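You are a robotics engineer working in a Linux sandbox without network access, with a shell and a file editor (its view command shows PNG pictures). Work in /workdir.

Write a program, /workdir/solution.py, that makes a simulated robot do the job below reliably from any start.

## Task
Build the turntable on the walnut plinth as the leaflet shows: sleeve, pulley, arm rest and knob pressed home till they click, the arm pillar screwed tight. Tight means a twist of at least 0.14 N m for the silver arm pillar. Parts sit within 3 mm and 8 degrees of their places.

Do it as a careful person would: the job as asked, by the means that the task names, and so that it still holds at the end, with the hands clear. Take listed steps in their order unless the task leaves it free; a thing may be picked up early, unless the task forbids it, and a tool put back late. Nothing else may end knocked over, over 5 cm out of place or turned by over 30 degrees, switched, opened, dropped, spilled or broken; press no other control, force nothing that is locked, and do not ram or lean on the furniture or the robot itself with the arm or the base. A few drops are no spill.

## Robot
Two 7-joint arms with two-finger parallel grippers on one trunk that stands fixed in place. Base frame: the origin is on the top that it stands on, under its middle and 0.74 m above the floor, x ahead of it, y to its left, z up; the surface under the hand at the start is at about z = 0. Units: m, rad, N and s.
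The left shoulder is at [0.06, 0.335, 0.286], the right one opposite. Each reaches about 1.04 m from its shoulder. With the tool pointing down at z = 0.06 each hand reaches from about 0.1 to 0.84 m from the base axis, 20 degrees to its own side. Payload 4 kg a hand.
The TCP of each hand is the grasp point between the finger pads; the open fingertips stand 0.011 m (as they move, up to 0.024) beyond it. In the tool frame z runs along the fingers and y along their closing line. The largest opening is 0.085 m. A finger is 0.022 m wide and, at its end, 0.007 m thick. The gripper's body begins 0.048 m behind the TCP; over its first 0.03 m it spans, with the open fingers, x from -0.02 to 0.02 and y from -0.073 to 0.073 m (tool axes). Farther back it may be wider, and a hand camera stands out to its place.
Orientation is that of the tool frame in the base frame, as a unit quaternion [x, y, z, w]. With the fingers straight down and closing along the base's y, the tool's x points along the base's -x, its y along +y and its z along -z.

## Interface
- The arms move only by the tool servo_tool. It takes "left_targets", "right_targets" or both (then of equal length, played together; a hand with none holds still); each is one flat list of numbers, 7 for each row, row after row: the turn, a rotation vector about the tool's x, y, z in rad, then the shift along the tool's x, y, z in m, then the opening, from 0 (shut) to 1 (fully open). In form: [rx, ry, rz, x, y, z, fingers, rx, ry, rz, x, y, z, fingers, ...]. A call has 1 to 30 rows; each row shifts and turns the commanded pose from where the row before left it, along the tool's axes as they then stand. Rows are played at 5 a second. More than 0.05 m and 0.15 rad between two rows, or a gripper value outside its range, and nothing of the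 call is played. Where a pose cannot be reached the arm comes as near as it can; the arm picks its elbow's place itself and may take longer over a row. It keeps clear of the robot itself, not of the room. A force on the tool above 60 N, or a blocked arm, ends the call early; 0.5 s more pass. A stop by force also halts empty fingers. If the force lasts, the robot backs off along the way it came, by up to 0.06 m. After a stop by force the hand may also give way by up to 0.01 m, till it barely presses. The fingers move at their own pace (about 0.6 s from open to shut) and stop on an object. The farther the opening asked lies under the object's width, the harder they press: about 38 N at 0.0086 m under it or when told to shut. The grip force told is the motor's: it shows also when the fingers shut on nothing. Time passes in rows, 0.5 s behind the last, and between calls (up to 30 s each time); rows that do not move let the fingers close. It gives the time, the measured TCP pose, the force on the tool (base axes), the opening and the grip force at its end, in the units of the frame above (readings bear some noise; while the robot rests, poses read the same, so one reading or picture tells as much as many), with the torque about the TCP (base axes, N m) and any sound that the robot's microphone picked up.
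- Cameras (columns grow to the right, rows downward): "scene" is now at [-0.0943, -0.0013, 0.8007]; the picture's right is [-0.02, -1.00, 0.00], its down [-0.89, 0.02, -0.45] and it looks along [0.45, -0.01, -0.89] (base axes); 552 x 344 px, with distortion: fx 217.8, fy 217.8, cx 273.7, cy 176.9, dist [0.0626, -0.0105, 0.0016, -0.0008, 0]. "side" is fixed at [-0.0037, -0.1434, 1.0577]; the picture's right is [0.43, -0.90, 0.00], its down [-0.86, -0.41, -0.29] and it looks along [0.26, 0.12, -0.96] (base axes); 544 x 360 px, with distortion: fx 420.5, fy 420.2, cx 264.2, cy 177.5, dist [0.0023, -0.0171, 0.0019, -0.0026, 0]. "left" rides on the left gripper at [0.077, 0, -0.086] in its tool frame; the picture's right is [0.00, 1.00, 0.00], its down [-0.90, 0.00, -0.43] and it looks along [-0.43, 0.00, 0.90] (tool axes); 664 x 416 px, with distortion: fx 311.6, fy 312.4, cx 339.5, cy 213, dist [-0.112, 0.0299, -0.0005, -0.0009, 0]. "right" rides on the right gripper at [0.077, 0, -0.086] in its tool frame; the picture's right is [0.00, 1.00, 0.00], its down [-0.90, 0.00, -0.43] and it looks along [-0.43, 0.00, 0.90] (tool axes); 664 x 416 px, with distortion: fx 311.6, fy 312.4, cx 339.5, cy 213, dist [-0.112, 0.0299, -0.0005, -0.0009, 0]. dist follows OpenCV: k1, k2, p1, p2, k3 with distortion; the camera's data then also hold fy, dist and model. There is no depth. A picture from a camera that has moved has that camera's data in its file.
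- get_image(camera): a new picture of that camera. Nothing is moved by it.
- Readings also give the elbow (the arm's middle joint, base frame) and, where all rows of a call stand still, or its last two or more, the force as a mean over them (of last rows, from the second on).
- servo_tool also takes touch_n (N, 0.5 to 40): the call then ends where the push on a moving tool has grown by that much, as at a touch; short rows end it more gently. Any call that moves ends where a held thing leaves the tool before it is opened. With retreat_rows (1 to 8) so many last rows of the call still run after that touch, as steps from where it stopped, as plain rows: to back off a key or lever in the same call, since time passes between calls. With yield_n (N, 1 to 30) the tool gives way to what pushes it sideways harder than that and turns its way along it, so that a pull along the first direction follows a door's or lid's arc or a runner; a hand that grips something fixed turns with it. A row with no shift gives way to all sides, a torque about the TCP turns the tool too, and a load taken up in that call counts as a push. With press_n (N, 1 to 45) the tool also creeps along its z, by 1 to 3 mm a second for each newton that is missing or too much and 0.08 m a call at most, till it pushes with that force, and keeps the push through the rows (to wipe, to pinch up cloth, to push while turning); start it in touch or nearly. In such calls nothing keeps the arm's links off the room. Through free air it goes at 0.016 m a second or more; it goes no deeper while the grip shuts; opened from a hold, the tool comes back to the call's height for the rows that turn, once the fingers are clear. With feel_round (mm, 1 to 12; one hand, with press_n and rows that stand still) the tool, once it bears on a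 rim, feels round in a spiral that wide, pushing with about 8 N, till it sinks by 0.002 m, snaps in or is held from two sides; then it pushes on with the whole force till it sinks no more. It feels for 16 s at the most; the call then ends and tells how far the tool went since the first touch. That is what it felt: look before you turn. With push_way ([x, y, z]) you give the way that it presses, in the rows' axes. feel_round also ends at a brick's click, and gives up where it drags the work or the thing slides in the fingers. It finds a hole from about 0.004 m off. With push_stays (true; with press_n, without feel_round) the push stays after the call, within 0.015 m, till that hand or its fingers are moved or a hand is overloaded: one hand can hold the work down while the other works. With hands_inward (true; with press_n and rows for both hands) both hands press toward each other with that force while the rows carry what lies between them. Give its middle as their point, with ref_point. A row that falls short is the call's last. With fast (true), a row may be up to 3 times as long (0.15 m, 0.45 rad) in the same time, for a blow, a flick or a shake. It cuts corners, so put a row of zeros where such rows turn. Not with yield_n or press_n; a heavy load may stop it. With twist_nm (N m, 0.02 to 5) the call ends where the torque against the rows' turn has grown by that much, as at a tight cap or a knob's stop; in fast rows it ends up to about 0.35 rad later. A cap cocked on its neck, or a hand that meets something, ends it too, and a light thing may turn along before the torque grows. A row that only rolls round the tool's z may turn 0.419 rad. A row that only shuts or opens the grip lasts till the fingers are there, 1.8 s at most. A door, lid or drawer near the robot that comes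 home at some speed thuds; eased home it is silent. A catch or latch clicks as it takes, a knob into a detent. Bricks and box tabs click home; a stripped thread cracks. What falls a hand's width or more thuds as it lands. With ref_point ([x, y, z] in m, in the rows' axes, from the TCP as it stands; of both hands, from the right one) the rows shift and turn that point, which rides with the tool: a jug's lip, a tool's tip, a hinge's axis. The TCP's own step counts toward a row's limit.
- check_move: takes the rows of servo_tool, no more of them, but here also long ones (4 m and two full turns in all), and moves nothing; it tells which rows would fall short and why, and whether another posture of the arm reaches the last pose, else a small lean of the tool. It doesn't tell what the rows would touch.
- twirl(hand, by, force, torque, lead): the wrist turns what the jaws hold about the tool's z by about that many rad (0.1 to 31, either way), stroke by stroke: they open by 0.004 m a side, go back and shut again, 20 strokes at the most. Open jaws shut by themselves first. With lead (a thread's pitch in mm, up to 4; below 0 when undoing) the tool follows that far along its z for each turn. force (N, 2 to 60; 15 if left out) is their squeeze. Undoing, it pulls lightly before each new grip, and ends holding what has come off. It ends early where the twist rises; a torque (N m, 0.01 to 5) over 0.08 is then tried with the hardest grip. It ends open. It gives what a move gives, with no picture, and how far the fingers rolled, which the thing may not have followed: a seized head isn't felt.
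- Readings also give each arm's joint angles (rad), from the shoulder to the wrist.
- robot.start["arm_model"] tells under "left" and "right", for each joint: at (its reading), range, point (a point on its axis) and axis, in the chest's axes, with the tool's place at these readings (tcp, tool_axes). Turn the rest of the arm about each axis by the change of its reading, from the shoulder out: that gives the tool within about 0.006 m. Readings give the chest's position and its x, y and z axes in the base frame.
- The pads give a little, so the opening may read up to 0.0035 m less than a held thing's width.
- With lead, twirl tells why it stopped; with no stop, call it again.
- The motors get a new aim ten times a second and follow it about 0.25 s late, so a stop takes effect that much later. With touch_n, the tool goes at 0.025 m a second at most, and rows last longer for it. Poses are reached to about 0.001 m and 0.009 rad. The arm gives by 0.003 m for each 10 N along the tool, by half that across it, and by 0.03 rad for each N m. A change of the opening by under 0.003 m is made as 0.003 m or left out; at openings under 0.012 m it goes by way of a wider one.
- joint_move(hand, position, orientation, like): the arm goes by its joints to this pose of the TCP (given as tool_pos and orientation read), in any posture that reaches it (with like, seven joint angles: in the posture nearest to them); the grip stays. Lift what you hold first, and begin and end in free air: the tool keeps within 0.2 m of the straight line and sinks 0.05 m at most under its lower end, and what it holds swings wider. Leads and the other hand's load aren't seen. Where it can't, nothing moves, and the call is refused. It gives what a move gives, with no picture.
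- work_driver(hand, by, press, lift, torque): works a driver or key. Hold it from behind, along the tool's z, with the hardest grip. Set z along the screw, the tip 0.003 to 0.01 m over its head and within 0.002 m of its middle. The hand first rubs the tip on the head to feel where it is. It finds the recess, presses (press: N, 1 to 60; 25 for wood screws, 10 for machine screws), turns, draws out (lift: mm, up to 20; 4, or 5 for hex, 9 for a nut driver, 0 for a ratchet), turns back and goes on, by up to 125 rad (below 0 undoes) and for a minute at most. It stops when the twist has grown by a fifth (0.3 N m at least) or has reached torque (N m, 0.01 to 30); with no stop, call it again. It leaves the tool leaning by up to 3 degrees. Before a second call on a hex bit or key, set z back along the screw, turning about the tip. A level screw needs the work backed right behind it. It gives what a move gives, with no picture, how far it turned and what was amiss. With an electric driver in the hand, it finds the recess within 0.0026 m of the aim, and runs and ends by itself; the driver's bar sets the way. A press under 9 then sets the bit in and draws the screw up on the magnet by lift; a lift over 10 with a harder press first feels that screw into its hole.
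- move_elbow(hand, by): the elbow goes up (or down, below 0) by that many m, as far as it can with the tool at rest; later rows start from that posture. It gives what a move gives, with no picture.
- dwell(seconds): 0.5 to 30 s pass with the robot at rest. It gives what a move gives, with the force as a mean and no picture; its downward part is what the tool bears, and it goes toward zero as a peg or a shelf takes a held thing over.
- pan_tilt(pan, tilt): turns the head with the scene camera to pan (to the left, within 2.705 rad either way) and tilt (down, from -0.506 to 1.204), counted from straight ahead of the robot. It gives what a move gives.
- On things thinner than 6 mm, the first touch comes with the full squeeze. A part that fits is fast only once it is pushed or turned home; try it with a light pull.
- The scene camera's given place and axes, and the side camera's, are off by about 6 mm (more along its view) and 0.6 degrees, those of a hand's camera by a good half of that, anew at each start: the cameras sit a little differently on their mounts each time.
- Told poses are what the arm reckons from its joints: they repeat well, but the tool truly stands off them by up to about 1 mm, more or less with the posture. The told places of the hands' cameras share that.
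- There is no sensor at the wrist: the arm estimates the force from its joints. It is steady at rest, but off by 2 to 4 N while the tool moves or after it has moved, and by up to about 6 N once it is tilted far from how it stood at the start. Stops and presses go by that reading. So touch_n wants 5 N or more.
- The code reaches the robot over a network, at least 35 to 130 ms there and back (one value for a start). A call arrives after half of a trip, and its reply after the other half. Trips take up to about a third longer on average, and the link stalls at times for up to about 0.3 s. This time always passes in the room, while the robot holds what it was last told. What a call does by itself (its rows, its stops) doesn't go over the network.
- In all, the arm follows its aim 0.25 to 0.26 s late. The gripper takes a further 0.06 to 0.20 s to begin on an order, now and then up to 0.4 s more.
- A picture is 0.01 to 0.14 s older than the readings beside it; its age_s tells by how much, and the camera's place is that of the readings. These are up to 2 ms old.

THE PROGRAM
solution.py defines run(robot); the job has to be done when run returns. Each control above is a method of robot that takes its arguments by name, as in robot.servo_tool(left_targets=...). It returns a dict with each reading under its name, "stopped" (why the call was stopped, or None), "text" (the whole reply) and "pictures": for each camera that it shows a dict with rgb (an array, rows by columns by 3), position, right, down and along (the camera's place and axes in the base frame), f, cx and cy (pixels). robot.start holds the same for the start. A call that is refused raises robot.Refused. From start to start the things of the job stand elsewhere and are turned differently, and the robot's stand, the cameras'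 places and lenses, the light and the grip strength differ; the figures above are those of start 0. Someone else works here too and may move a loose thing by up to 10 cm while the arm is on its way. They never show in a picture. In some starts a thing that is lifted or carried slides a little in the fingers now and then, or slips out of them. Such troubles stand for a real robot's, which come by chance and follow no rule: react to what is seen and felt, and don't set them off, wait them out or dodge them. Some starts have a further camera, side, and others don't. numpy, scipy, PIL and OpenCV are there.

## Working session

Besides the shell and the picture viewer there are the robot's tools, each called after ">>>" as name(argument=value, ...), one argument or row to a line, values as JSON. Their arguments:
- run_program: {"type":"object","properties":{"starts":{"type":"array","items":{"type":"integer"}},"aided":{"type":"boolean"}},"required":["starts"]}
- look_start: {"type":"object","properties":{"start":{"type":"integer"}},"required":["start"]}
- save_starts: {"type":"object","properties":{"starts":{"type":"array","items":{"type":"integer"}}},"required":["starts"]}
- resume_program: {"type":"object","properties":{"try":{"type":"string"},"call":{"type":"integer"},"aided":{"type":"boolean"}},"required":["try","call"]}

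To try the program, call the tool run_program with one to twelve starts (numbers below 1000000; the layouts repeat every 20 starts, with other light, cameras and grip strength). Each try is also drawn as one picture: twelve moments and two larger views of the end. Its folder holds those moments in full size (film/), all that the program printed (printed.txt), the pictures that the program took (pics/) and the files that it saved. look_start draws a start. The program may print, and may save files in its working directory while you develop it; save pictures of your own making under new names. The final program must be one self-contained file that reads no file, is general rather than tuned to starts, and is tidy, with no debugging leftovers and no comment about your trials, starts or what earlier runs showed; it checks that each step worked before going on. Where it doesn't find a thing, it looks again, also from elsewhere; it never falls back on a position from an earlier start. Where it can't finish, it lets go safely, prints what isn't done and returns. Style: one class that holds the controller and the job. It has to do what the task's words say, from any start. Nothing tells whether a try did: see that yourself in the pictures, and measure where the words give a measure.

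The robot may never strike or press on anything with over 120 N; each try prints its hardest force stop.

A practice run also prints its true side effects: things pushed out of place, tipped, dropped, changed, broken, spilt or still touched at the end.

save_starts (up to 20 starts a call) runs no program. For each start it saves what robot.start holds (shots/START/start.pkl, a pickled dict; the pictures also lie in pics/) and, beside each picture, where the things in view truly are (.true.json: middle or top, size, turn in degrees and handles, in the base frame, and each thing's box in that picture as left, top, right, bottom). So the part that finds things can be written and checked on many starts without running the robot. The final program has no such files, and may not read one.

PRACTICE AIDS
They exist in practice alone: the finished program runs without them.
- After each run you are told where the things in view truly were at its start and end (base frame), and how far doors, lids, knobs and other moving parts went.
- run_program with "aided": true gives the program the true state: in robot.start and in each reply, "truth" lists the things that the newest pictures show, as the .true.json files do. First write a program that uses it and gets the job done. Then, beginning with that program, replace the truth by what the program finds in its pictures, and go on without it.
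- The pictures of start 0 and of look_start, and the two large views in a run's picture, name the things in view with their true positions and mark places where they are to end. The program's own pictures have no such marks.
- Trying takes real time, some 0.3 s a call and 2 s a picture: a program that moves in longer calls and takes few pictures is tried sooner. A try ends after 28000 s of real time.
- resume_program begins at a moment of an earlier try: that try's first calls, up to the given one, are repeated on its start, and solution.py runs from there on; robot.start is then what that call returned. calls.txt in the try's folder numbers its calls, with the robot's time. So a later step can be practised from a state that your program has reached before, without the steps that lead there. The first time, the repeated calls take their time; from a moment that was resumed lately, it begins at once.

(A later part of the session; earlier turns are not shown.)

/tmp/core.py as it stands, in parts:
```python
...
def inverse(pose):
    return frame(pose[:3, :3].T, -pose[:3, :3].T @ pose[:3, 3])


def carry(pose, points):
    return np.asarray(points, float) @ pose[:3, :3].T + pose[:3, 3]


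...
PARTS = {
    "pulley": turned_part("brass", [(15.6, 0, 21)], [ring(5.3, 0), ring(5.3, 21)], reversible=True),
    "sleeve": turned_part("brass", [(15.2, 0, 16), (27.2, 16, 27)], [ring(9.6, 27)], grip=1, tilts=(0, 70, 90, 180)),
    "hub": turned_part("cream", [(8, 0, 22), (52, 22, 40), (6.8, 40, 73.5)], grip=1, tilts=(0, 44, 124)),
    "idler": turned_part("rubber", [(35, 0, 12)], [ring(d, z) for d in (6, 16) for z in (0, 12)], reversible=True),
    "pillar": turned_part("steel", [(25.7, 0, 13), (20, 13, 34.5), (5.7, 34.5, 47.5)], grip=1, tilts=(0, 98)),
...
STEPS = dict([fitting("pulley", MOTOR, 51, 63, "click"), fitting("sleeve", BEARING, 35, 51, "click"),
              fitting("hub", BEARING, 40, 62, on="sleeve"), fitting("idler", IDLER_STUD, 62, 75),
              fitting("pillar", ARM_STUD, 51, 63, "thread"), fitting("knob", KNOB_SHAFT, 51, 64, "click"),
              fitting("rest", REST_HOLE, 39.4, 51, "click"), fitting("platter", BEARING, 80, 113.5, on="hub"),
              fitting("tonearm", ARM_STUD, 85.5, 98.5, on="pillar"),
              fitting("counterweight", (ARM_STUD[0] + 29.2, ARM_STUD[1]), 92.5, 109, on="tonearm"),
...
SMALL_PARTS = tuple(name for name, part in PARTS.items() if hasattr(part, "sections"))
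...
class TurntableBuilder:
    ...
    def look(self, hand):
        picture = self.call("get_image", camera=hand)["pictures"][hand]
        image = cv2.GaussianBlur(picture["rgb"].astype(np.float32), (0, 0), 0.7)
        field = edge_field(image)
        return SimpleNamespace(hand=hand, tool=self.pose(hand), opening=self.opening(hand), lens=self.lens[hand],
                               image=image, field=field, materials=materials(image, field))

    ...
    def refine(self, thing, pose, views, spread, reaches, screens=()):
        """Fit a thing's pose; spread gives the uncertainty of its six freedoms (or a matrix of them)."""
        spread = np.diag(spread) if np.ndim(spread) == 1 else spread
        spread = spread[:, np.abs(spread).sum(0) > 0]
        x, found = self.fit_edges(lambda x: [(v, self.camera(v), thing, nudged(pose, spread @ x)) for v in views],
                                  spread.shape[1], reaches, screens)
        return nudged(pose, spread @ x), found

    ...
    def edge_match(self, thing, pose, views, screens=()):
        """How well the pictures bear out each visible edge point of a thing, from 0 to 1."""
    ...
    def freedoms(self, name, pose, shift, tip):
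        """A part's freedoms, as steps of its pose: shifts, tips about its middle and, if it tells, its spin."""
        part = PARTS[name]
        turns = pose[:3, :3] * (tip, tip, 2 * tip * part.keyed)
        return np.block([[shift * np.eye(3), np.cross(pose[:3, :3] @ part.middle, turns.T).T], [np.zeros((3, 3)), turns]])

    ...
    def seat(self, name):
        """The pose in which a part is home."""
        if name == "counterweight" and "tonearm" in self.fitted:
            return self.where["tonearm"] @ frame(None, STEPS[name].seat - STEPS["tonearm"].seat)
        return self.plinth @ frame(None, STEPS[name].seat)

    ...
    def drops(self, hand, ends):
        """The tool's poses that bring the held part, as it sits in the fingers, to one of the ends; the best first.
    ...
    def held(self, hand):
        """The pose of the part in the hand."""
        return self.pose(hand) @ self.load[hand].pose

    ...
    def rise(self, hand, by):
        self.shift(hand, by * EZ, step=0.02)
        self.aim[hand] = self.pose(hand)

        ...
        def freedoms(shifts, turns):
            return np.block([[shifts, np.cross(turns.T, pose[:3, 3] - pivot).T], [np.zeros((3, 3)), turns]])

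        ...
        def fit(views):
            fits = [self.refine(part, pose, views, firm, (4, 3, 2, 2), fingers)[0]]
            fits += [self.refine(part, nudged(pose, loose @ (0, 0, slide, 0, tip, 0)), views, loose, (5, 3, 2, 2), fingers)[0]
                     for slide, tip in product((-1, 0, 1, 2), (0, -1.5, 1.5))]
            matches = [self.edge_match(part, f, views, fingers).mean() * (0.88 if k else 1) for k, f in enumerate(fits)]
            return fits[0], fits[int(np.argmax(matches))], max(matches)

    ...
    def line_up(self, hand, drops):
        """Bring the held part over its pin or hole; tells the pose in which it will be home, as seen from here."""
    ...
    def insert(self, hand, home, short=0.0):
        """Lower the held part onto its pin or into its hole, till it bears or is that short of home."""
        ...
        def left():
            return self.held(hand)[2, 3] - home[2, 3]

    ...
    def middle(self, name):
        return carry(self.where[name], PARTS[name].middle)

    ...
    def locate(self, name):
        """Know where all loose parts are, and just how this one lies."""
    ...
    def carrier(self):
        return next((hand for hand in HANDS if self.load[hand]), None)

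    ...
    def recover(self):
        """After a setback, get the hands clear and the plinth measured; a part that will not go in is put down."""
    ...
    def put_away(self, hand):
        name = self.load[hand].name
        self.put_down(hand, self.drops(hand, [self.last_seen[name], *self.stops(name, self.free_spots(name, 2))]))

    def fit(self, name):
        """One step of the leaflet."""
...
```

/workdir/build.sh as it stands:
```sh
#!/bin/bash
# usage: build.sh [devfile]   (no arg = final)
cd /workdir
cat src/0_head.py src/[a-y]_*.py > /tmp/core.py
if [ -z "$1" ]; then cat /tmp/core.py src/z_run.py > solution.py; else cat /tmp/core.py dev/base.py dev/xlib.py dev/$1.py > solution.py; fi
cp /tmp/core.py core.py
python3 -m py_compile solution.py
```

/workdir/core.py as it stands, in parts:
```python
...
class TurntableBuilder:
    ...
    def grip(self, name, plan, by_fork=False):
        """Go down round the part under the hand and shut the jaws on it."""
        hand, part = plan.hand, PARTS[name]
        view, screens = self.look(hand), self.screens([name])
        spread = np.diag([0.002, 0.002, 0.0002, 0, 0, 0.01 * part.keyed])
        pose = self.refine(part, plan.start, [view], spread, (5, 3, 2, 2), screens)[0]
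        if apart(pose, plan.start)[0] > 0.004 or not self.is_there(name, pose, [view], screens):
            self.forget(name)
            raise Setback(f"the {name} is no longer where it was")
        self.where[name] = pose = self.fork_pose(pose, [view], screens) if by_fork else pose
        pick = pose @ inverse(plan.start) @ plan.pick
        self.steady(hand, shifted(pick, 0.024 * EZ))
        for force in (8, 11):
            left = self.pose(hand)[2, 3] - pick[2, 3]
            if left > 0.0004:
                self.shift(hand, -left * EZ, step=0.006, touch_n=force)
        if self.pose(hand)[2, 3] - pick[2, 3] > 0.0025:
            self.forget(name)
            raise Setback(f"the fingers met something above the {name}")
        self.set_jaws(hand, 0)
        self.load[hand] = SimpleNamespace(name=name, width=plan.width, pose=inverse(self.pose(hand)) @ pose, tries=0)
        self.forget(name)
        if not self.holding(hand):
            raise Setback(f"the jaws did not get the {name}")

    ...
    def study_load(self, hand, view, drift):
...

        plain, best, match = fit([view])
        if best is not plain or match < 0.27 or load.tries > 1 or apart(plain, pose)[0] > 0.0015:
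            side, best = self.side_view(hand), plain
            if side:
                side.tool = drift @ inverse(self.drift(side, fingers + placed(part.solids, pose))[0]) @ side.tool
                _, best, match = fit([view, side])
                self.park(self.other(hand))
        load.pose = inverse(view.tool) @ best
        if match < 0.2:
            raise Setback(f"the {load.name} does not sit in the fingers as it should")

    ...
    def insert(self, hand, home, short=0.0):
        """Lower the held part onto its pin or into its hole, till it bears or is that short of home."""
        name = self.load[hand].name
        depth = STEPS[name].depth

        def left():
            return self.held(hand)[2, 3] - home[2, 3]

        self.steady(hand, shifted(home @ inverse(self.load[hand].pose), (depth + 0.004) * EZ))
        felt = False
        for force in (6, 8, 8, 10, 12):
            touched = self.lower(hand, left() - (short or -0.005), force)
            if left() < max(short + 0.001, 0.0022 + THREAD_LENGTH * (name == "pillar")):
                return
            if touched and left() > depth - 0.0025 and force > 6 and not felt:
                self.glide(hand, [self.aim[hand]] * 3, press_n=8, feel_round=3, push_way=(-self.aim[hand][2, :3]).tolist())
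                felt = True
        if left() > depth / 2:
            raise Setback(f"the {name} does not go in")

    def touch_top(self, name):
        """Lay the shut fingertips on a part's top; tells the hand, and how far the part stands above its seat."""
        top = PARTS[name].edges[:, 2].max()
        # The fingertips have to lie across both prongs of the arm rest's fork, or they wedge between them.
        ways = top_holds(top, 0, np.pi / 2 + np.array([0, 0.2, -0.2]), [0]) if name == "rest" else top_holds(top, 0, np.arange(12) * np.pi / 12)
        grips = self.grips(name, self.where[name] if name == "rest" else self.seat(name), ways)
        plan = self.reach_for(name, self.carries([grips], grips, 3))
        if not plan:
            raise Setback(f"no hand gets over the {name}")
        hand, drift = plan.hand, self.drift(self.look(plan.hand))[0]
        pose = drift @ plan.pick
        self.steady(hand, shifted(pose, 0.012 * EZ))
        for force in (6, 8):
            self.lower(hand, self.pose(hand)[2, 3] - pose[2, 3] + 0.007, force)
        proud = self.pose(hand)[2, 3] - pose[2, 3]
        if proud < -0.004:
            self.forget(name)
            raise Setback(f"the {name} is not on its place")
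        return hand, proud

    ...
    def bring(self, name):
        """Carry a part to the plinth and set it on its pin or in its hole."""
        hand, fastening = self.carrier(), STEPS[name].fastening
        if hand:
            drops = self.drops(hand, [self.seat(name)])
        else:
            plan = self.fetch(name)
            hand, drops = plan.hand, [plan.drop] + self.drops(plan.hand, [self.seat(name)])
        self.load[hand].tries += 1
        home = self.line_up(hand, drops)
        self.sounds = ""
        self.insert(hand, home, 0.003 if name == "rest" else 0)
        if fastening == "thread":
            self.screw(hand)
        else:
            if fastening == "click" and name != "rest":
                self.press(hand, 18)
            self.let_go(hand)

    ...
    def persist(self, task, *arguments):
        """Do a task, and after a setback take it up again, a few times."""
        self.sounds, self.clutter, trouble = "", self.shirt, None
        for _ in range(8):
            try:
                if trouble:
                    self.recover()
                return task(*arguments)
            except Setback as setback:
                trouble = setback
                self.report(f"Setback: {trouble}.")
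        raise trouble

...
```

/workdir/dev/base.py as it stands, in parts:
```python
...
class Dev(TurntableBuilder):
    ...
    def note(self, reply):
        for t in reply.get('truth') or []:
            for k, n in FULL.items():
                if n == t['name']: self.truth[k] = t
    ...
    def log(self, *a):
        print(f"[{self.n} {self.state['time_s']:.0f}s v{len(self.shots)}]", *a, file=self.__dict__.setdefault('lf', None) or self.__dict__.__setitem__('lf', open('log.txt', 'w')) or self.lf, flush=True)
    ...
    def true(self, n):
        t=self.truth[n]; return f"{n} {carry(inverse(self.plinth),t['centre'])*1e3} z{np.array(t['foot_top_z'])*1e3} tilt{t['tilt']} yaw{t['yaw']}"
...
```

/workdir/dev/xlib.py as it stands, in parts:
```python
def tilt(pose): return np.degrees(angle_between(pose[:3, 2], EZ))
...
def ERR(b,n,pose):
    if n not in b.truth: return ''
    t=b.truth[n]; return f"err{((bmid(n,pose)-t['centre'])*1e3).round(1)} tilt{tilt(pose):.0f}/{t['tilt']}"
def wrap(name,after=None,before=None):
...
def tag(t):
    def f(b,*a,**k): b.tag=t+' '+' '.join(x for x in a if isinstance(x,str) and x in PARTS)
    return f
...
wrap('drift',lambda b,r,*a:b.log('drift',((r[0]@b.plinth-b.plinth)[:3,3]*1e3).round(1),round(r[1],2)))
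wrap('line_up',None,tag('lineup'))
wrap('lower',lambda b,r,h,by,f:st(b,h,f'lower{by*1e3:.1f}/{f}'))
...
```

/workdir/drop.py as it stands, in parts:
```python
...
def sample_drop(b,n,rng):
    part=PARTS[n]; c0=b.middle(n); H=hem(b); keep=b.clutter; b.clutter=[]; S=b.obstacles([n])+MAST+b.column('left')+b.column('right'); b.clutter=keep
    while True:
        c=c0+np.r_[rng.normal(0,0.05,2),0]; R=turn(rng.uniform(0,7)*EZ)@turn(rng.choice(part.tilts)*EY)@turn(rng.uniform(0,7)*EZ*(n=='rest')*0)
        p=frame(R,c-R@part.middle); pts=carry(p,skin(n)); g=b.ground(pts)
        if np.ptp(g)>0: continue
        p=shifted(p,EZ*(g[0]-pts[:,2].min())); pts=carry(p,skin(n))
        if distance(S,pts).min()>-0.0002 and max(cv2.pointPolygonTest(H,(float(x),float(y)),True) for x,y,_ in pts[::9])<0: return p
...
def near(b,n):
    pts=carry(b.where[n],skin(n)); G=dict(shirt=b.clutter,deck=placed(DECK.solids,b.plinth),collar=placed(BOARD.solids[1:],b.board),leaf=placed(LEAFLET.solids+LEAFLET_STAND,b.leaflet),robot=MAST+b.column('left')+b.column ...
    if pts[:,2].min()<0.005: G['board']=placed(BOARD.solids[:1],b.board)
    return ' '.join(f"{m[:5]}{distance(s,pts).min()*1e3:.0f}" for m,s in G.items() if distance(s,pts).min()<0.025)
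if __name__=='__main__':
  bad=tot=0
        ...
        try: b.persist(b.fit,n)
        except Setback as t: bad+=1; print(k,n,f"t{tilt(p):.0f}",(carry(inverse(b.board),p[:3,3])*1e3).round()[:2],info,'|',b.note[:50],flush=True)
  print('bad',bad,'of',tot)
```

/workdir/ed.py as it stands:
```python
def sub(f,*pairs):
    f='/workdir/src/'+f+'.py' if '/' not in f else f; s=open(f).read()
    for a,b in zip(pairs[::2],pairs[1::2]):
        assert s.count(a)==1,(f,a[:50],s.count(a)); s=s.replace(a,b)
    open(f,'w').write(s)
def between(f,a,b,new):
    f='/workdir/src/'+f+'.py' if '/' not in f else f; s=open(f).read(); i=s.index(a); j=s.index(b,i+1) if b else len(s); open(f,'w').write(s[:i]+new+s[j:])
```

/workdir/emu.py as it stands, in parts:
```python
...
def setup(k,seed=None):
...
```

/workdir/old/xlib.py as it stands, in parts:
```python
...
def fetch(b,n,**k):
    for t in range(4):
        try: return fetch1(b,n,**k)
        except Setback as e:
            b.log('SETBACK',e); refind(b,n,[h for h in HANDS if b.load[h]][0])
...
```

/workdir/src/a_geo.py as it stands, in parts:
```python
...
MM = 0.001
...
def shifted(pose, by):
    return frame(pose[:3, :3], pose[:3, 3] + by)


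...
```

```bash
cd /workdir; export OMP_NUM_THREADS=1 OPENBLAS_NUM_THREADS=1; cat > drop2.py <<'E'
from drop import *
def case2(k,n,seed):
    b=setup(k); rng=np.random.default_rng([k,seed,list(STEPS).index(n),7])
    for m in list(STEPS)[:list(STEPS).index(n)]: b.where[m]=b.seat(m); b.fitted.append(m)
    if seed%2: b.where[n]=b.seat(n)
    b.where[n]=sample_drop(b,n,rng); return b
if __name__=='__main__':
  bad=tot=0; out=[]
  for k in range(int(sys.argv[1]),20,2):
    for n in SMALL_PARTS:
        seed=int(sys.argv[2]); b=case2(k,n,seed); p=b.where[n]; info=near(b,n); tot+=1; b.sounds=''
        try: b.fit(n)
        except Setback as t: bad+=1; print(k,n,f"t{tilt(p):.0f}",(carry(inverse(b.board),b.middle(n) if n in b.where else p[:3,3])*1e3).round(),info,'|',b.note[:40],str(t)[:22],flush=True)
  print('bad',bad,'of',tot)
E
(timeout 570 python3 drop2.py 0 1 > d0.txt) & (timeout 570 python3 drop2.py 1 1 > d1.txt); wait; cat d0.txt d1.txt
```

```text
0 counterweight t90 [ -5. -12.  64.] deck-0 platt4 sleev14 hub2 |  no hand can bring the 
0 adapter t0 [63. 44. 56.] deck-0 platt19 pulle16 hub13 idler1 |  no hand can bring the 
2 counterweight t90 [ 72. -78.  64.] deck-0 tonea19 platt24 pilla10 |  no hand can bring the 
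2 adapter t90 [ -40. -152.   28.] deck0 colla24 |  no hand can bring the 
4 pillar t98 [ 152. -145.   11.] leaf4 board6 |  no hand can bring the 
4 counterweight t0 [ 30. -93.  57.] deck-0 tonea24 pilla8 |  no hand can bring the 
4 adapter t90 [-39.   1.  70.] deck-0 platt3 hub21 |  no hand can bring the 
4 weight t180 [ 24. 113.  79.] deck-0 platt1 pulle11 idler13 |  r10.3 the right hand finds n
6 adapter t0 [-56.  46.  56.] deck-0 platt19 hub22 |  no hand can bring the 
8 counterweight t0 [ 36. -93.  57.] deck-0 tonea23 pilla4 |  no hand can bring the 
8 adapter t0 [-47. -15.  56.] deck-0 platt19 hub24 |  no hand can bring the 
8 weight t0 [  6. -39.  59.] deck-0 platt1 hub20 |  no hand can bring the 
10 counterweight t90 [ 52. -24.  64.] deck-0 platt4 |  no hand can bring the 
10 adapter t0 [-33. -25.  56.] deck-0 platt19 hub21 |  no hand can bring the 
10 weight t180 [-67.  -3.  79.] deck-0 platt1 |  r9.5 the right hand finds n
12 adapter t0 [42. -0. 56.] deck-0 platt19 sleev11 hub1 |  no hand can bring the 
12 weight t180 [-31.   1.  71.] deck-0 platt1 sleev13 hub0 adapt13 |  no hand can bring the 
14 adapter t0 [-78.  41.  56.] deck-0 platt19 |  no hand can bring the 
14 weight t180 [ 38. -10.  71.] deck-0 platt1 sleev13 hub1 adapt13 |  no hand can bring the 
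16 adapter t0 [-31.  67.  56.] deck-0 platt19 sleev24 hub11 |  no hand can bring the 
16 weight t0 [-30.  80.  59.] deck-0 platt1 hub19 |  no hand can bring the 
18 adapter t0 [ 6. -6. 56.] deck-0 platt19 sleev1 hub1 |  no hand can bring the 
18 weight t0 [-45. -51.  59.] deck-0 platt1 |  no hand can bring the 
bad 23 of 100
1 adapter t0 [ 55. -11.  56.] deck-0 platt19 hub16 |  no hand can bring the 
3 adapter t0 [-24.  86.  56.] deck-0 platt19 hub22 |  no hand can bring the 
3 weight t0 [  1. -20.  59.] deck-0 platt1 sleev13 hub1 adapt21 |  no hand can bring the 
5 adapter t0 [-29.  37.  56.] deck-0 platt19 sleev6 hub1 |  no hand can bring the 
7 adapter t0 [ 31. 106.  56.] deck-0 platt19 pulle3 idler6 |  no hand can bring the 
7 weight t180 [46. -0. 71.] deck-0 platt1 sleev12 hub-0 adapt13 |  no hand can bring the 
9 adapter t90 [57.  4. 70.] deck-0 platt-0 hub12 |  no hand can bring the 
11 counterweight t90 [48. -9. 64.] deck-0 platt8 hub18 |  no hand can bring the 
11 adapter t0 [62. 24. 56.] deck-0 platt19 sleev22 hub9 idler11 |  no hand can bring the 
13 counterweight t90 [ 71. -88.  64.] deck-0 tonea13 pilla1 |  no hand can bring the 
13 adapter t0 [-46.  66.  56.] deck-0 platt19 hub22 |  no hand can bring the 
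13 weight t0 [67. 39. 59.] deck-0 platt1 pulle20 hub14 idler2 |  no hand can bring the 
17 pillar t98 [  18. -163.   20.] deck7 colla14 tonea13 |  no hand can bring the 
17 weight t180 [  9. 102.  79.] deck-0 platt1 pulle17 idler9 |  r10.3 the right hand finds n
19 counterweight t0 [ 31. -42.  57.] deck-0 platt17 |  no hand can bring the 
19 weight t180 [-45. -45.  71.] deck-0 platt1 |  no hand can bring the 
bad 16 of 100
```

```bash
cd /workdir; for d in runs/02[0-9]_start*; do [ -f $d/printed.txt ] && { s=$(grep -E "Setback|Not done|CRASH" $d/printed.txt | sed 's/Setback: //; s/the //g; s/ out of fingers//; s/is no longer where it was/moved/' | uniq -c | awk '{$1=$1};1' | sed 's/^1 //' | tr '\n' ' ' | cut -c1-230); [ -n "$s" ] && echo "${d##*/}: $s"; }; done; ls -d runs/02[0-9]_start* | wc -l
```

```text
020_start0: Not done: platter, tonearm, counterweight, adapter, weight (no hand can bring platter to its place). 
020_start1: Not done: rest, platter, tonearm, counterweight, adapter, weight (rest is not on its place). 
020_start11: Not done: rest, platter, tonearm, counterweight, adapter, weight (right hand finds no way with rest). 
021_start51: Not done: rest, platter, tonearm, counterweight, adapter, weight (no hand can bring rest to its place). 
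023_start44: Not done: pulley, sleeve, hub, idler, pillar, knob, rest, platter, tonearm, counterweight, adapter, weight (left hand did not get there (out of reach)). 
024_start55: hub slipped. 
024_start56: right hand finds no way with pulley. sleeve slipped. 
024_start57: weight slipped. 
024_start64: platter moved. 8 right hand finds no way with adapter. Not done: adapter, weight (right hand finds no way with adapter). 
024_start71: pulley slipped. tonearm slipped. 
025_start73: sleeve slipped. 
025_start74: 2 right hand finds no way with pulley. 
025_start79: 8 no hand can bring pulley to its place. Not done: pulley, sleeve, hub, idler, pillar, knob, rest, platter, tonearm, counterweight, adapter, weight (no hand can bring pulley to its place). 
029_start76: pillar moved. pillar slipped. rest does not go in. rest does not sit in fingers as it should. counterweight slipped. counterweight is not in its place. 2 no hand can bring counterweight to its place. jaws did not get counterweight
029_start90: idler does not go in. pillar slipped. 
029_start94: pillar slipped. jaws did not get pillar. 
42
```

```bash
cd /workdir; sed -n 22,306p src/e_find.py
```

```text
        layers = np.dstack([1.8 * (field - cv2.GaussianBlur(field, (0, 0), 3)), looks_like(view, material, pixels) - 0.45])
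        layers = cv2.GaussianBlur((layers * in_picture(view.lens, pixels)[..., None]).astype(np.float32), (0, 0), 0.6 * fine)
        return cv2.resize(layers, (2 * half + 1,) * 2, interpolation=cv2.INTER_AREA), sight, far

    def guesses(self, name, centre, views, radius, axes, cell, count):
        """The likeliest poses of a small part, with one of these axes and its middle within that radius of a point."""
        part = PARTS[name]
        slack, half = int(np.ceil(radius / cell)), int(1.25 * part.radius / cell) + 1
        shifts = np.mgrid[-slack:slack + 1, -slack:slack + 1, -slack:slack + 1].reshape(3, -1).T
        shifts = shifts[np.linalg.norm(shifts, axis=1) <= slack + 0.5]
        score = np.zeros((len(axes), len(shifts)), np.float32)
        for view in views:
            layers, sight, far = self.window(view, part.material, centre, cell, half + slack)
            windows = np.ascontiguousarray(sliding_window_view(layers, (2 * slack + 1,) * 2, (0, 1)))
            columns, rows = (np.clip(np.round(shifts @ sight[:, :2]).astype(int), -slack, slack) + slack).T
            for k, axis in enumerate(axes @ sight):
                edges, area = aspect(name, 3 * round(np.degrees(np.arccos(np.clip(-axis[2], -1, 1))) / 3))
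                rotation = facing(axis, -EZ)
                points, along = np.vstack([edges[:, :3], area]) @ rotation.T, edges[:, 3:] @ rotation[:2].T
                u, v = np.clip(np.round(points[:, :2] * far / (far + points[:, 2:]) / cell).astype(int) + half, 0, 2 * half).T
                length = np.hypot(*along.T)
                weights = np.zeros((len(points), 3), np.float32)
                weights[:len(edges), :2] = -doubled(along) / (length[:, None] + 1e-6) / np.sqrt(length.sum())
                weights[len(edges):, 2] = 0.2 / np.sqrt(len(area))
                score[k] += np.tensordot(weights, windows[v, u], 2)[rows, columns] / len(views)
        depth = np.min([(z * MM - part.middle[2]) * axes[:, 2] - diameter * MM / 2 * np.hypot(*axes.T[:2])
                        for diameter, *ends in part.sections for z in ends], 0)
        ground = self.ground(centre + part.radius * np.array([0 * EZ, EX, -EX, EY, -EY]))
        bottom = centre[2] + shifts[:, 2] * cell + depth[:, None]
        score -= 2 * ramp(ground.min() - bottom, cell, 3 * cell) + 0.5 * ramp(bottom - ground.max(), 2 * cell, 4 * cell)
        poses = []
        while len(poses) < count:
            k, at = np.unravel_index(score.argmax(), score.shape)
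            rotation = swing(EZ, axes[k])
            poses.append(frame(rotation, centre + shifts[at] * cell - rotation @ part.middle))
            score[np.ix_(axes @ axes[k] > np.cos(4.5 * cell / part.radius),
                         np.linalg.norm(shifts - shifts[at], axis=1) < 3.2)] = -np.inf
        return poses

    def edge_match(self, thing, pose, views, screens=()):
        """How well the pictures bear out each visible edge point of a thing, from 0 to 1."""
        matches = [np.zeros(0)]
        for view in views:
            camera = self.camera(view)
            edges = self.seen_edges(view, camera, thing, pose, screens)
            if len(edges):
                pixels, normals = edge_pixels(view.lens, inverse(camera) @ pose, edges)
                offset, contrast = find_edges(view.image, pixels, normals, 2)
                agreement = (sample(view.field, pixels) * doubled(normals)).sum(-1)
                matches.append(np.maximum(agreement, 0) * np.exp(-(offset / 0.9) ** 2) * (contrast > 0))
        return np.concatenate(matches)

    def likeness(self, name, pose, views, screens=()):
        """How much the pictures look like the part in this pose: about 1 for a clear match, 0 for none."""
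        part, matches = PARTS[name], self.edge_match(PARTS[name], pose, views, screens)
        if name not in SMALL_PARTS:
            return float((matches.mean() - 0.15) / 0.4) if len(matches) >= 40 else 0.0
        middle, shares = carry(pose, part.middle), [np.zeros(0)]
        for view in views:
            camera = self.camera(view)
            toward = unit(camera[:3, 3] - middle)
            area = aspect(name, 3 * round(np.degrees(angle_between(toward, pose[:3, 2])) / 3))[1]
            area = middle + area @ facing(pose[:3, 2], toward).T
            pixels = project(view.lens, carry(inverse(camera), area))
            seen = in_picture(view.lens, pixels) & ~hidden(screens, area + 0.5 * part.radius * toward, camera[:3, 3])
            shares.append(looks_like(view, part.material, pixels[seen]))
        shares = np.concatenate(shares)
        if len(matches) < 20 or len(shares) < 20:
            return 0.0
        return float((matches.mean() - 0.15) / 0.4 * (0.3 + 0.7 * ramp(shares.mean(), 0.1, 0.7)))

    def supported(self, name, pose):
        """Whether a small part could rest in this pose, with its middle over what it touches."""
        points, middle = carry(pose, skin(name)), carry(pose, PARTS[name].middle)
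        near = [s for s in self.obstacles([name]) if distance([s], middle) < PARTS[name].radius + 0.003]
        touching = points[(distance(near, points) < 0.0015) | (distance(self.clutter, points) < 0.015)]
        reach = (touching - middle) @ np.array([heading(k * np.pi / 6) for k in range(12)]).T
        return len(touching) > 0 and reach.max(0).min() > -0.003

    def credit(self, name, pose, views, screens=()):
        """A small part's likeness, less what speaks against a pose that is sunk in the ground or floats over it."""
        if self.on_seat(name, pose):
            return self.likeness(name, pose, views, screens)
        points = carry(pose, PARTS[name].edges[:, :3])
        sunk = (self.ground(points) - points[:, 2]).max()
        return (self.likeness(name, pose, views, screens) * (1 if self.supported(name, pose) else 0.75)
                - 0.6 * ramp(sunk, 0.002, 0.009) - 0.2 * ramp(-sunk, 0.003, 0.009))

    def freedoms(self, name, pose, shift, tip):
        """A part's freedoms, as steps of its pose: shifts, tips about its middle and, if it tells, its spin."""
        part = PARTS[name]
        turns = pose[:3, :3] * (tip, tip, 2 * tip * part.keyed)
        return np.block([[shift * np.eye(3), np.cross(pose[:3, :3] @ part.middle, turns.T).T], [np.zeros((3, 3)), turns]])

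    def fit_pose(self, name, pose, views, screens, spread):
        """Fit a small part's pose from a rough one, and its spin about its axis if that tells."""
        part = PARTS[name]
        pose = self.refine(part, pose, views, spread, (4, 3, 2, 2), screens)[0]
        if part.keyed:
            pose = max((pose @ frame(turn(k * np.pi / 10 * EZ)) for k in range(10)),
                       key=lambda p: (self.edge_match(part, p, views, screens) - 0.2).sum())
            pose = self.refine(part, pose, views, spread, (3, 2, 2), screens)[0]
        return pose

    def settle(self, name, pose, views, screens=()):
        """A small part's pose, fitted freely, and its credit."""
        pose = self.fit_pose(name, pose, views, screens, self.freedoms(name, pose, 0.002, 0.1))
        return pose, self.credit(name, pose, views, screens)

    def lay_flat(self, name, pose, views, screens=()):
        """The nearest pose in which a small part rests on a flat top, fitted, and its credit, which counts for more."""
        part = PARTS[name]
        tilt = angle_between(pose[:3, 2], EZ)
        tilts = np.r_[part.tilts, np.pi - part.tilts] if part.reversible else part.tilts
        resting = tilts[np.abs(tilts - tilt).argmin()]
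        rotation = turn((resting - tilt) * unit(np.cross(EZ, pose[:3, 2]) + 1e-9 * EX)) @ pose[:3, :3]
        flat = frame(rotation, carry(pose, part.middle) - rotation @ part.middle)
        points = carry(flat, skin(name))
        gap = (self.ground(points) - points[:, 2]).max()
        if abs(resting - tilt) > 0.35 or abs(gap) > 0.007:
            return pose, -1.0
        spread = np.diag([0.002, 0.002, 0, 0, 0, 0.1 * (0 < resting < np.pi)])
        spread[:3, 5] = np.cross(rotation @ part.middle, spread[3:, 5])
        spread[3:, 2] = 0.2 * part.keyed * flat[:3, 2]
        flat = self.fit_pose(name, shifted(flat, gap * EZ), views, screens, spread)
        # A part that is all but flat on the ground has nothing else to rest on.
        least = self.credit(name, pose, views, screens) + 0.01 if abs(resting - tilt) < 0.08 and abs(gap) < 0.0022 else -1
        return flat, max(1.2 * self.credit(name, flat, views, screens), least)

    def bore_shows(self, name, pose, views, screens):
        """How much darker the middle of a part's foot is than that of its top, as far as the views show these."""
        diameter, low, high = PARTS[name].sections[0]
        signs = []
        for view, (z, side) in product(views, ((low, -1), (high, 1))):
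            inner, outer = (carry(pose, ring(d, z, count=12)[:, :3]) for d in (2.5, 0.6 * diameter))
            slant = side * pose[:3, 2] @ unit(self.camera(view)[:3, 3] - inner[0])
            (inner, _), (outer, seen) = (self.shows(view, points, screens) for points in (inner, outer))
            if slant > 0.4 and seen.all():
                inner, outer = (np.median(sample(view.image, pixels).sum(-1)) + 10 for pixels in (inner, outer))
                signs.append(-side * slant * np.clip(1 - inner / outer - 0.13, -0.13, 0.2))
        return sum(signs)

    def recognise(self, name, centre, views, radius, screens=()):
        """The best pose of a small part near a point, and its likeness."""
        part = PARTS[name]
        axes = directions(220)
        poses = self.guesses(name, centre, views, radius, axes[axes[:, 2] > (-0.05 if part.reversible else -2)],
                             part.radius / 13, 4)
        if part.radius > 0.025:
            axes = directions(2400)
            axes = axes[np.abs(axes @ np.array([pose[:3, 2] for pose in poses[:2]]).T).max(1) > 0.955]
            poses += self.guesses(name, carry(poses[0], part.middle), views, 0.01, axes, 0.0012, 8)
        fits = sorted((self.settle(name, pose, views, screens) for pose in poses), key=lambda fit: -fit[1])[:2]
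        if not part.reversible:
            flip = frame(turn(np.pi * EX), 2 * part.middle)
            fits += [self.settle(name, pose @ flip, views, screens) for pose, _ in fits]
        pose, credit = max(fits + [self.lay_flat(name, pose, views, screens) for pose, _ in fits], key=lambda fit: fit[1])
        return self.right_way_up(name, pose, views, screens), credit

    def right_way_up(self, name, pose, views, screens):
        """The knob's ends differ only in the bore: turn its pose over if that shows at its top."""
        if name == "knob" and self.bore_shows(name, pose, views, screens) < 0:
            return pose @ frame(turn(np.pi * EX), 2 * PARTS[name].middle)
        return pose

    def fork_pose(self, pose, views, screens):
        """The upright arm rest's pose, with the turn of its fork fitted."""
        fitted = self.fit_pose("rest", pose, views, screens, np.diag([0.002, 0.002, 0.0002, 0, 0, 0.15]))
        return fitted @ frame(turn(np.pi * (fitted[:3, 0] @ pose[:3, 0] < 0) * EZ))

    def best_of(self, thing, poses, views, screens):
        """Of many poses near one another, the one whose edges the pictures show best."""
        score, middle = np.zeros(len(poses)), poses[len(poses) // 2]
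        for view in views:
            to_camera = inverse(self.camera(view))
            edges = self.seen_edges(view, self.camera(view), thing, middle, screens)[::2]
            if len(edges):
                pixels = project(view.lens, carry_all(to_camera @ poses, edges[:, :3]))
                normals = edge_pixels(view.lens, to_camera @ middle, edges)[1]
                score += (sample(cv2.GaussianBlur(view.field, (0, 0), 1), pixels) * doubled(normals)).sum((1, 2))
        return poses[score.argmax()]

    def recognise_large(self, name, spot, views, screens):
        """The best pose of the platter or the tonearm near a spot, and its likeness."""
        part, shifts, fits = PARTS[name], np.linspace(-0.015, 0.015, 13), []
        middle = np.r_[spot.point[:2], self.ground(spot.point) + part.middle[2]]
        for turned in (spot.turn, turn(np.pi * EZ) @ spot.turn)[:1 + (name == "tonearm")]:
            turns = [turn(yaw * EZ) @ turned for yaw in (np.linspace(-0.12, 0.12, 7) if name == "tonearm" else [0])]
            poses = np.array([frame(rotation, middle + (x, y, z) - rotation @ part.middle)
                              for rotation, z, x, y in product(turns, np.linspace(0, 0.012, 3), shifts, shifts)])
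            pose = self.best_of(part, poses, views, screens)
            if name == "platter":
                pose = max((pose @ frame(turn(spin * EZ)) for spin in np.arange(0, 2 * np.pi / 3, 0.05)),
                           key=lambda p: (self.edge_match(part, p, views, screens) - 0.2).sum())
            pose = self.refine(part, pose, views, self.freedoms(name, pose, 0.002, 0.02), (4, 3, 2, 2), screens)[0]
            fits.append((pose, self.likeness(name, pose, views, screens)))
        return max(fits, key=lambda fit: fit[1])

    # ------------------------------------------------------------ finding the parts

    def screens(self, without=()):
        """What may hide a part."""
        solids = MAST + self.column("left") + self.column("right") + placed(PLINTH.solids, self.plinth)
        solids += placed(LEAFLET.solids, self.leaflet) + placed(BOARD.solids[1:4], self.board)
        for name, pose in self.where.items():
            if name not in without:
                solids += placed(PARTS[name].solids if name != "platter" else [cylinder(180, 0, 9)], pose)
        return solids

    def shows(self, view, points, screens, border=6):
        """The pixels of the points in a view, and whether it shows them."""
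        camera = self.camera(view)
        local = carry(inverse(camera), points)
        pixels = project(view.lens, local)
        seen = in_picture(view.lens, pixels, border) & (local[:, 2] > 0.05) & (np.linalg.norm(local, axis=1) < 0.55)
        seen[seen] = ~hidden(placed(finger_solids(view.opening), view.tool) + screens, points[seen], camera[:3, 3], 0.001)
        return pixels, seen

    def best_views(self, views, point, screens, most=4):
        """The few views that show a point from nearest by and from the most different sides."""
        around = point + 0.012 * np.array([EX, -EX, EY, -EY]) + 0.008 * EZ
        views = [view for view in views if self.shows(view, around, screens)[1].sum() >= 3]
        rays, chosen = np.array([self.camera(view)[:3, 3] - point for view in views]), []
        while len(chosen) < min(most, len(views)):
            cost = np.linalg.norm(rays, axis=1) + 0.1 * sum(np.exp(12 * (unit(rays) @ unit(rays[k]) - 1)) for k in chosen)
            cost[chosen] = np.inf
            chosen.append(int(cost.argmin()))
        return [views[k] for k in chosen]

    def feet(self):
        """A grid of points on the table and what stands on it."""
        xs, ys = np.arange(-0.40, 0.37, GRID), np.arange(-0.67, 0.67, GRID)
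        feet = carry(self.board, np.stack(np.meshgrid(xs, ys, 0, indexing="ij"), -1).reshape(-1, 3))
        return np.c_[feet[:, :2], self.ground(feet)].reshape(len(xs), len(ys), 3)

    def chart(self, views):
        """A grid at a few heights over the table, and how much each node looks like each material in the views."""
        feet, heights = self.feet(), np.array([0.006, 0.014, 0.024, 0.036] + [0.046] * ("platter" in self.fitted))
        shape, feet = (len(heights), *feet.shape[:2]), feet.reshape(-1, 3)
        nodes = feet + np.multiply.outer(heights, EZ)[:, None]
        names, screens = sorted({part.material for part in PARTS.values()} | {"glint"}), self.screens(self.where) + self.clutter
        count, total, squares = np.zeros(len(feet)), *np.zeros((2, len(names), len(heights), len(feet)), np.float32)
        for view in views:
            seen = self.shows(view, feet + 0.012 * EZ, screens)[1]
            pixels = project(view.lens, carry(inverse(self.camera(view)), nodes[:, seen]))
            values = np.array([looks_like(view, name, pixels) for name in names])
            count[seen] += 1
            total[..., seen] += values
            squares[..., seen] += values ** 2
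        mean = total / np.maximum(count, 1)
        sure = (mean - 0.6 * np.sqrt(np.maximum(squares / np.maximum(count, 1) - mean ** 2, 0))) * (count >= 2)
        return nodes.reshape(*shape, 3), dict(zip(names, np.maximum(sure, 0).astype(np.float32).reshape(-1, *shape)))

    def spots(self, name, nodes, chart, count):
        """The places where the chart shows a part's material in the shape of its footprint: point, turn and strength."""
        part, filters = PARTS[name], footprints(name)
        levels = chart["glint" if name == "pillar" else part.material]
        score = np.array([[cv2.filter2D(level, -1, kernel) for _, kernel in filters] for level in levels])
        score = score.reshape(-1, *levels.shape[1:])
        rows, columns = np.nonzero(score.max(0) > 0.08)
        level, way = np.divmod(score.argmax(0)[rows, columns], len(filters))
        points, strength = nodes[level, rows, columns], score.max(0)[rows, columns]
        if name in SMALL_PARTS:
            gap = distance(self.screens([name]) + placed(LEAFLET_STAND[1:], self.leaflet), points)
            strength *= 0.6 * ramp(gap, 0.001, 0.005) + 0.4 * ramp(gap, 0.008, 0.025)
            strength *= 0.4 + 0.6 * ramp(distance(self.clutter, points), 0.01, 0.025)
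        spots = []
        while len(spots) < count and strength.max(initial=0) > 0.08:
            k = strength.argmax()
            spots.append(SimpleNamespace(point=points[k], turn=filters[way[k]][0], strength=strength[k]))
            strength[np.linalg.norm((points - points[k])[:, :2], axis=1) < min(0.6 * part.radius + 0.006, 0.03)] = 0
        return spots

    def try_spot(self, name, spot, views):
        """A part's best pose at a spot, and the credit that the views give it."""
        part, screens = PARTS[name], self.screens([name])
        if name in SMALL_PARTS:
            views = self.best_views(views, spot.point, screens + self.clutter[2:], 3)
            if len(views) > 1:
                return self.recognise(name, spot.point, views, 0.006 + 0.25 * part.radius, screens)
            return frame(spot.turn, spot.point - spot.turn @ part.middle), 0.0
        points = spot.point + (part.edges[::5, :3] - part.middle) @ spot.turn.T
        views = sorted(views, key=lambda view: -self.shows(view, points, screens)[1].sum()
                       / np.linalg.norm(self.camera(view)[:3, 3] - spot.point))
        return self.recognise_large(name, spot, views[:4], screens)
```

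```bash
cd /workdir; export OMP_NUM_THREADS=1 OPENBLAS_NUM_THREADS=1; cat resume.sh; cat runs/029_start99/cps.txt | tr '\n' ' '; cat > e1.py <<'E'
from ed import *
sub('g_hands','''        load.pose = inverse(view.tool) @ best
        if match < 0.2:''','''        load.pose, load.match = inverse(view.tool) @ best, self.edge_match(part, best, [view], fingers).mean()
        if match < 0.2:''',
'''            if touched and left() > depth - 0.0025 and force > 6 and not felt:''',
'''            if touched and left() > depth / 2 and force > 6 and not felt:''',
'''    def touch_top(self, name):''','''    def upright_share(self, hand):
        """How much of the held part's outline still shows as it did over its place; one that misses its pin tips over."""
        load, view, screens = self.load[hand], self.look(hand), self.screens()
        part, pose = PARTS[load.name], self.held(hand)
        pose = self.refine(part, pose, [view], self.freedoms(load.name, pose, 0.001, 0.02), (4, 3, 2, 2), screens)[0]
        return self.edge_match(part, pose, [view], screens).mean() / load.match

    def touch_top(self, name):''')
sub('i_job','''        self.insert(hand, home, 0.003 if name == "rest" else 0)
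''','''        self.insert(hand, home, 0.003 if name == "rest" else 0)
        self.upright_share(hand)
''')
sub('/workdir/dev/xlib.py','''wrap('line_up',''','''wrap('upright_share',lambda b,r,h:b.log('upright',b.load[h].name,round(r,2),round(b.load[h].match,2),ERR(b,b.load[h].name,b.held(h))),tag('seated'))
wrap('line_up',''')
E
python3 e1.py; cat > dev/x3.py <<'E'
def main(b):
    n='counterweight'
    for off in ((0,0),(1.5,0),(-1.5,0),(0,1.5),(2.2,0),(-2.2,0),(0,-2.2),(3,0),(1.2,0),(0,0)):
        try:
            b.log('== OFF',off)
            hand=b.carrier()
            if hand: drops=b.drops(hand,[b.seat(n)])
            else:
                b.locate(n); plan=b.fetch(n); hand=plan.hand; drops=[plan.drop]+b.drops(hand,[b.seat(n)])
            home=b.line_up(hand,drops)
            t=b.pose(hand)
            b.insert(hand,shifted(home,(t[:3,0]*off[0]+t[:3,1]*off[1])*MM))
            r=b.upright_share(hand); b.log(b.true(n),'|',b.true('tonearm'))
            b.rise(hand,0.04)
            if b.truth[n]['tilt']%180>12 and b.truth[n]['tilt']<168: b.put_away(hand)
        except Setback as t:
            b.log('SETBACK',t); b.recover()
E
grep -n "find_edges" -A22 src/a_geo.py | head -40
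```

```text
#!/bin/bash
# usage: resume.sh rundir label devname
cd /workdir; ./build.sh $3
python3 - <<P
import pickle,base64,zlib
raw=open('runs/$1/cp_$2.pkl','rb').read()
open('solution.py','a').write('\nCP=%r\n'%base64.b64encode(zlib.compress(raw)).decode())
print('call',pickle.loads(raw)['n'])
P
pulley 81 sleeve 144 hub 186 idler 235 pillar 262 knob 302 rest 336 platter 434 tonearm 464 counterweight 488 adapter 513 weight 539 212:def find_edges(image, pixels, normals, reach):
213-    """For each point, the offset along its normal to the likeliest edge, and that edge's contrast."""
214-    offsets = np.arange(-reach - 1.5, reach + 1.51, 0.5)
215-    line = pixels[:, None] + offsets[None, :, None] * normals[:, None]
216-    aside = (normals[:, ::-1] * (1, -1))[:, None]
217-    profile = sum(sample(image, line + k * aside) for k in (-1.2, 0, 1.2)) / 3
218-    slope = np.linalg.norm(profile[:, 2:] - profile[:, :-2], axis=-1)
219-    before, here, after = slope[:, :-2], slope[:, 1:-1], slope[:, 2:]
220-    offsets = offsets[2:-2]
221-    merit = np.sqrt(here) * np.exp(-(offsets / reach) ** 2) * ((here >= before) & (here >= after))
222-    rows, best = np.arange(len(pixels)), merit.argmax(1)
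223-    before, here, after = before[rows, best], here[rows, best], after[rows, best]
224-    fine = 0.25 * (before - after) / np.minimum(before - 2 * here + after, -1e-6)
225-    return offsets[best] + np.clip(fine, -0.25, 0.25), here * (merit[rows, best] > 0)
226-
227-
228-def doubled(vectors):
229-    """Plane vectors with their angles doubled, so that opposite ones are alike."""
230-    x, y = vectors[..., 0], vectors[..., 1]
231-    return np.stack([x * x - y * y, 2 * x * y], -1)
232-
233-
234-def edge_field(image):
```

```bash
cd /workdir; ./resume.sh 029_start99 counterweight x3
```

```text
call 488
```

>>> resume_program(
  try="029_start99",
  call=488,
  aided=true,
)

```text
start 99: the program ran to its end; ended at 934 s after 118 calls; force stops 0; side effects: deck counterweight is still touched; picture: runs/030_start99/film.png
truly, at the start (base frame, m): walnut plinth middle [0.347, 0.13, 0.042], turned -90.0 degrees; rubber idler wheel middle [0.489, -0.26, 0.011], turned 114.0 degrees; brass counterweight middle [0.095, -0.044, 0.006], turned 84.0 degrees; yellow singles adapter middle [0.348, -0.273, 0.014], turned -18.0 degrees; black record weight middle [0.085, -0.237, 0.014], turned 141.0 degrees; cream drive hub middle [0.523, -0.137, 0.023], turned -142.0 degrees; spoked platter middle [0.335, 0.43, 0.022], turned -90.0 degrees; tonearm middle [0.349, -0.065, 0.033], turned -90.0 degrees; brass bearing sleeve middle [0.205, -0.071, 0.023], turned 165.0 degrees; brass motor pulley middle [0.489, -0.012, 0.008], turned 47.0 degrees; black arm rest middle [0.238, -0.311, 0.01], turned -23.0 degrees; teal speed knob middle [0.21, 0.018, 0.018], turned -178.0 degrees; silver arm pillar middle [0.3, -0.19, 0.033], turned -90.0 degrees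; turntable leaflet middle [0.61, 0.13, 0.133], turned -90.0 degrees; turntable project board middle [0.335, 0.13, 0.017], turned -90.0 degrees; yellow t-shirt middle [0.384, -0.4, 0.035], its own corners (two of the hem, then the upper outer ends) [[0.303, -0.395, 0.002], [0.379, -0.377, 0.001], [0.4, -0.498, 0.001], [0.323, -0.327, 0.003]], the middle of its top edge [0.476, -0.453, 0.002], 17% lying open
truly, at the end (base frame, m): walnut plinth middle [0.347, 0.13, 0.042], turned -90.0 degrees; rubber idler wheel middle [0.382, 0.193, 0.068], turned 162.0 degrees; brass counterweight middle [0.435, 0.017, 0.138], turned -33.0 degrees; yellow singles adapter middle [0.348, -0.273, 0.014], turned -18.0 degrees; black record weight middle [0.085, -0.237, 0.014], turned 141.0 degrees; cream drive hub middle [0.355, 0.157, 0.077], turned 82.0 degrees; spoked platter middle [0.355, 0.157, 0.085], turned -90.0 degrees; tonearm middle [0.349, 0.018, 0.097], turned -91.0 degrees; brass bearing sleeve middle [0.355, 0.157, 0.049], turned -149.0 degrees; brass motor pulley middle [0.398, 0.214, 0.062], turned -139.0 degrees; black arm rest middle [0.317, 0.018, 0.07], turned 89.0 degrees; teal speed knob middle [0.267, 0.25, 0.06], turned -178.0 degrees; silver arm pillar middle [0.405, 0.018, 0.075], turned -60.0 degrees; turntable project board middle [0.335, 0.13, 0.017], turned -90.0 degrees; turntable leaflet middle [0.61, 0.13, 0.133], turned -90.0 degrees; yellow t-shirt middle [0.384, -0.4, 0.035], its own corners (two of the hem, then the upper outer ends) [[0.303, -0.395, 0.002], [0.379, -0.377, 0.001], [0.4, -0.498, 0.001], [0.323, -0.327, 0.003]], the middle of its top edge [0.476, -0.453, 0.002], 17% lying open
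truly, parts that move: filament printer start key slides from 0 (shut) to 3 (open) mm: -0 at the start, -0 to -0 on the way, -0 at the end; filament printer bed slides from 0 (shut) to 130 (open) mm: 0 at the start, 0 to 0 on the way, 0 at the end
```

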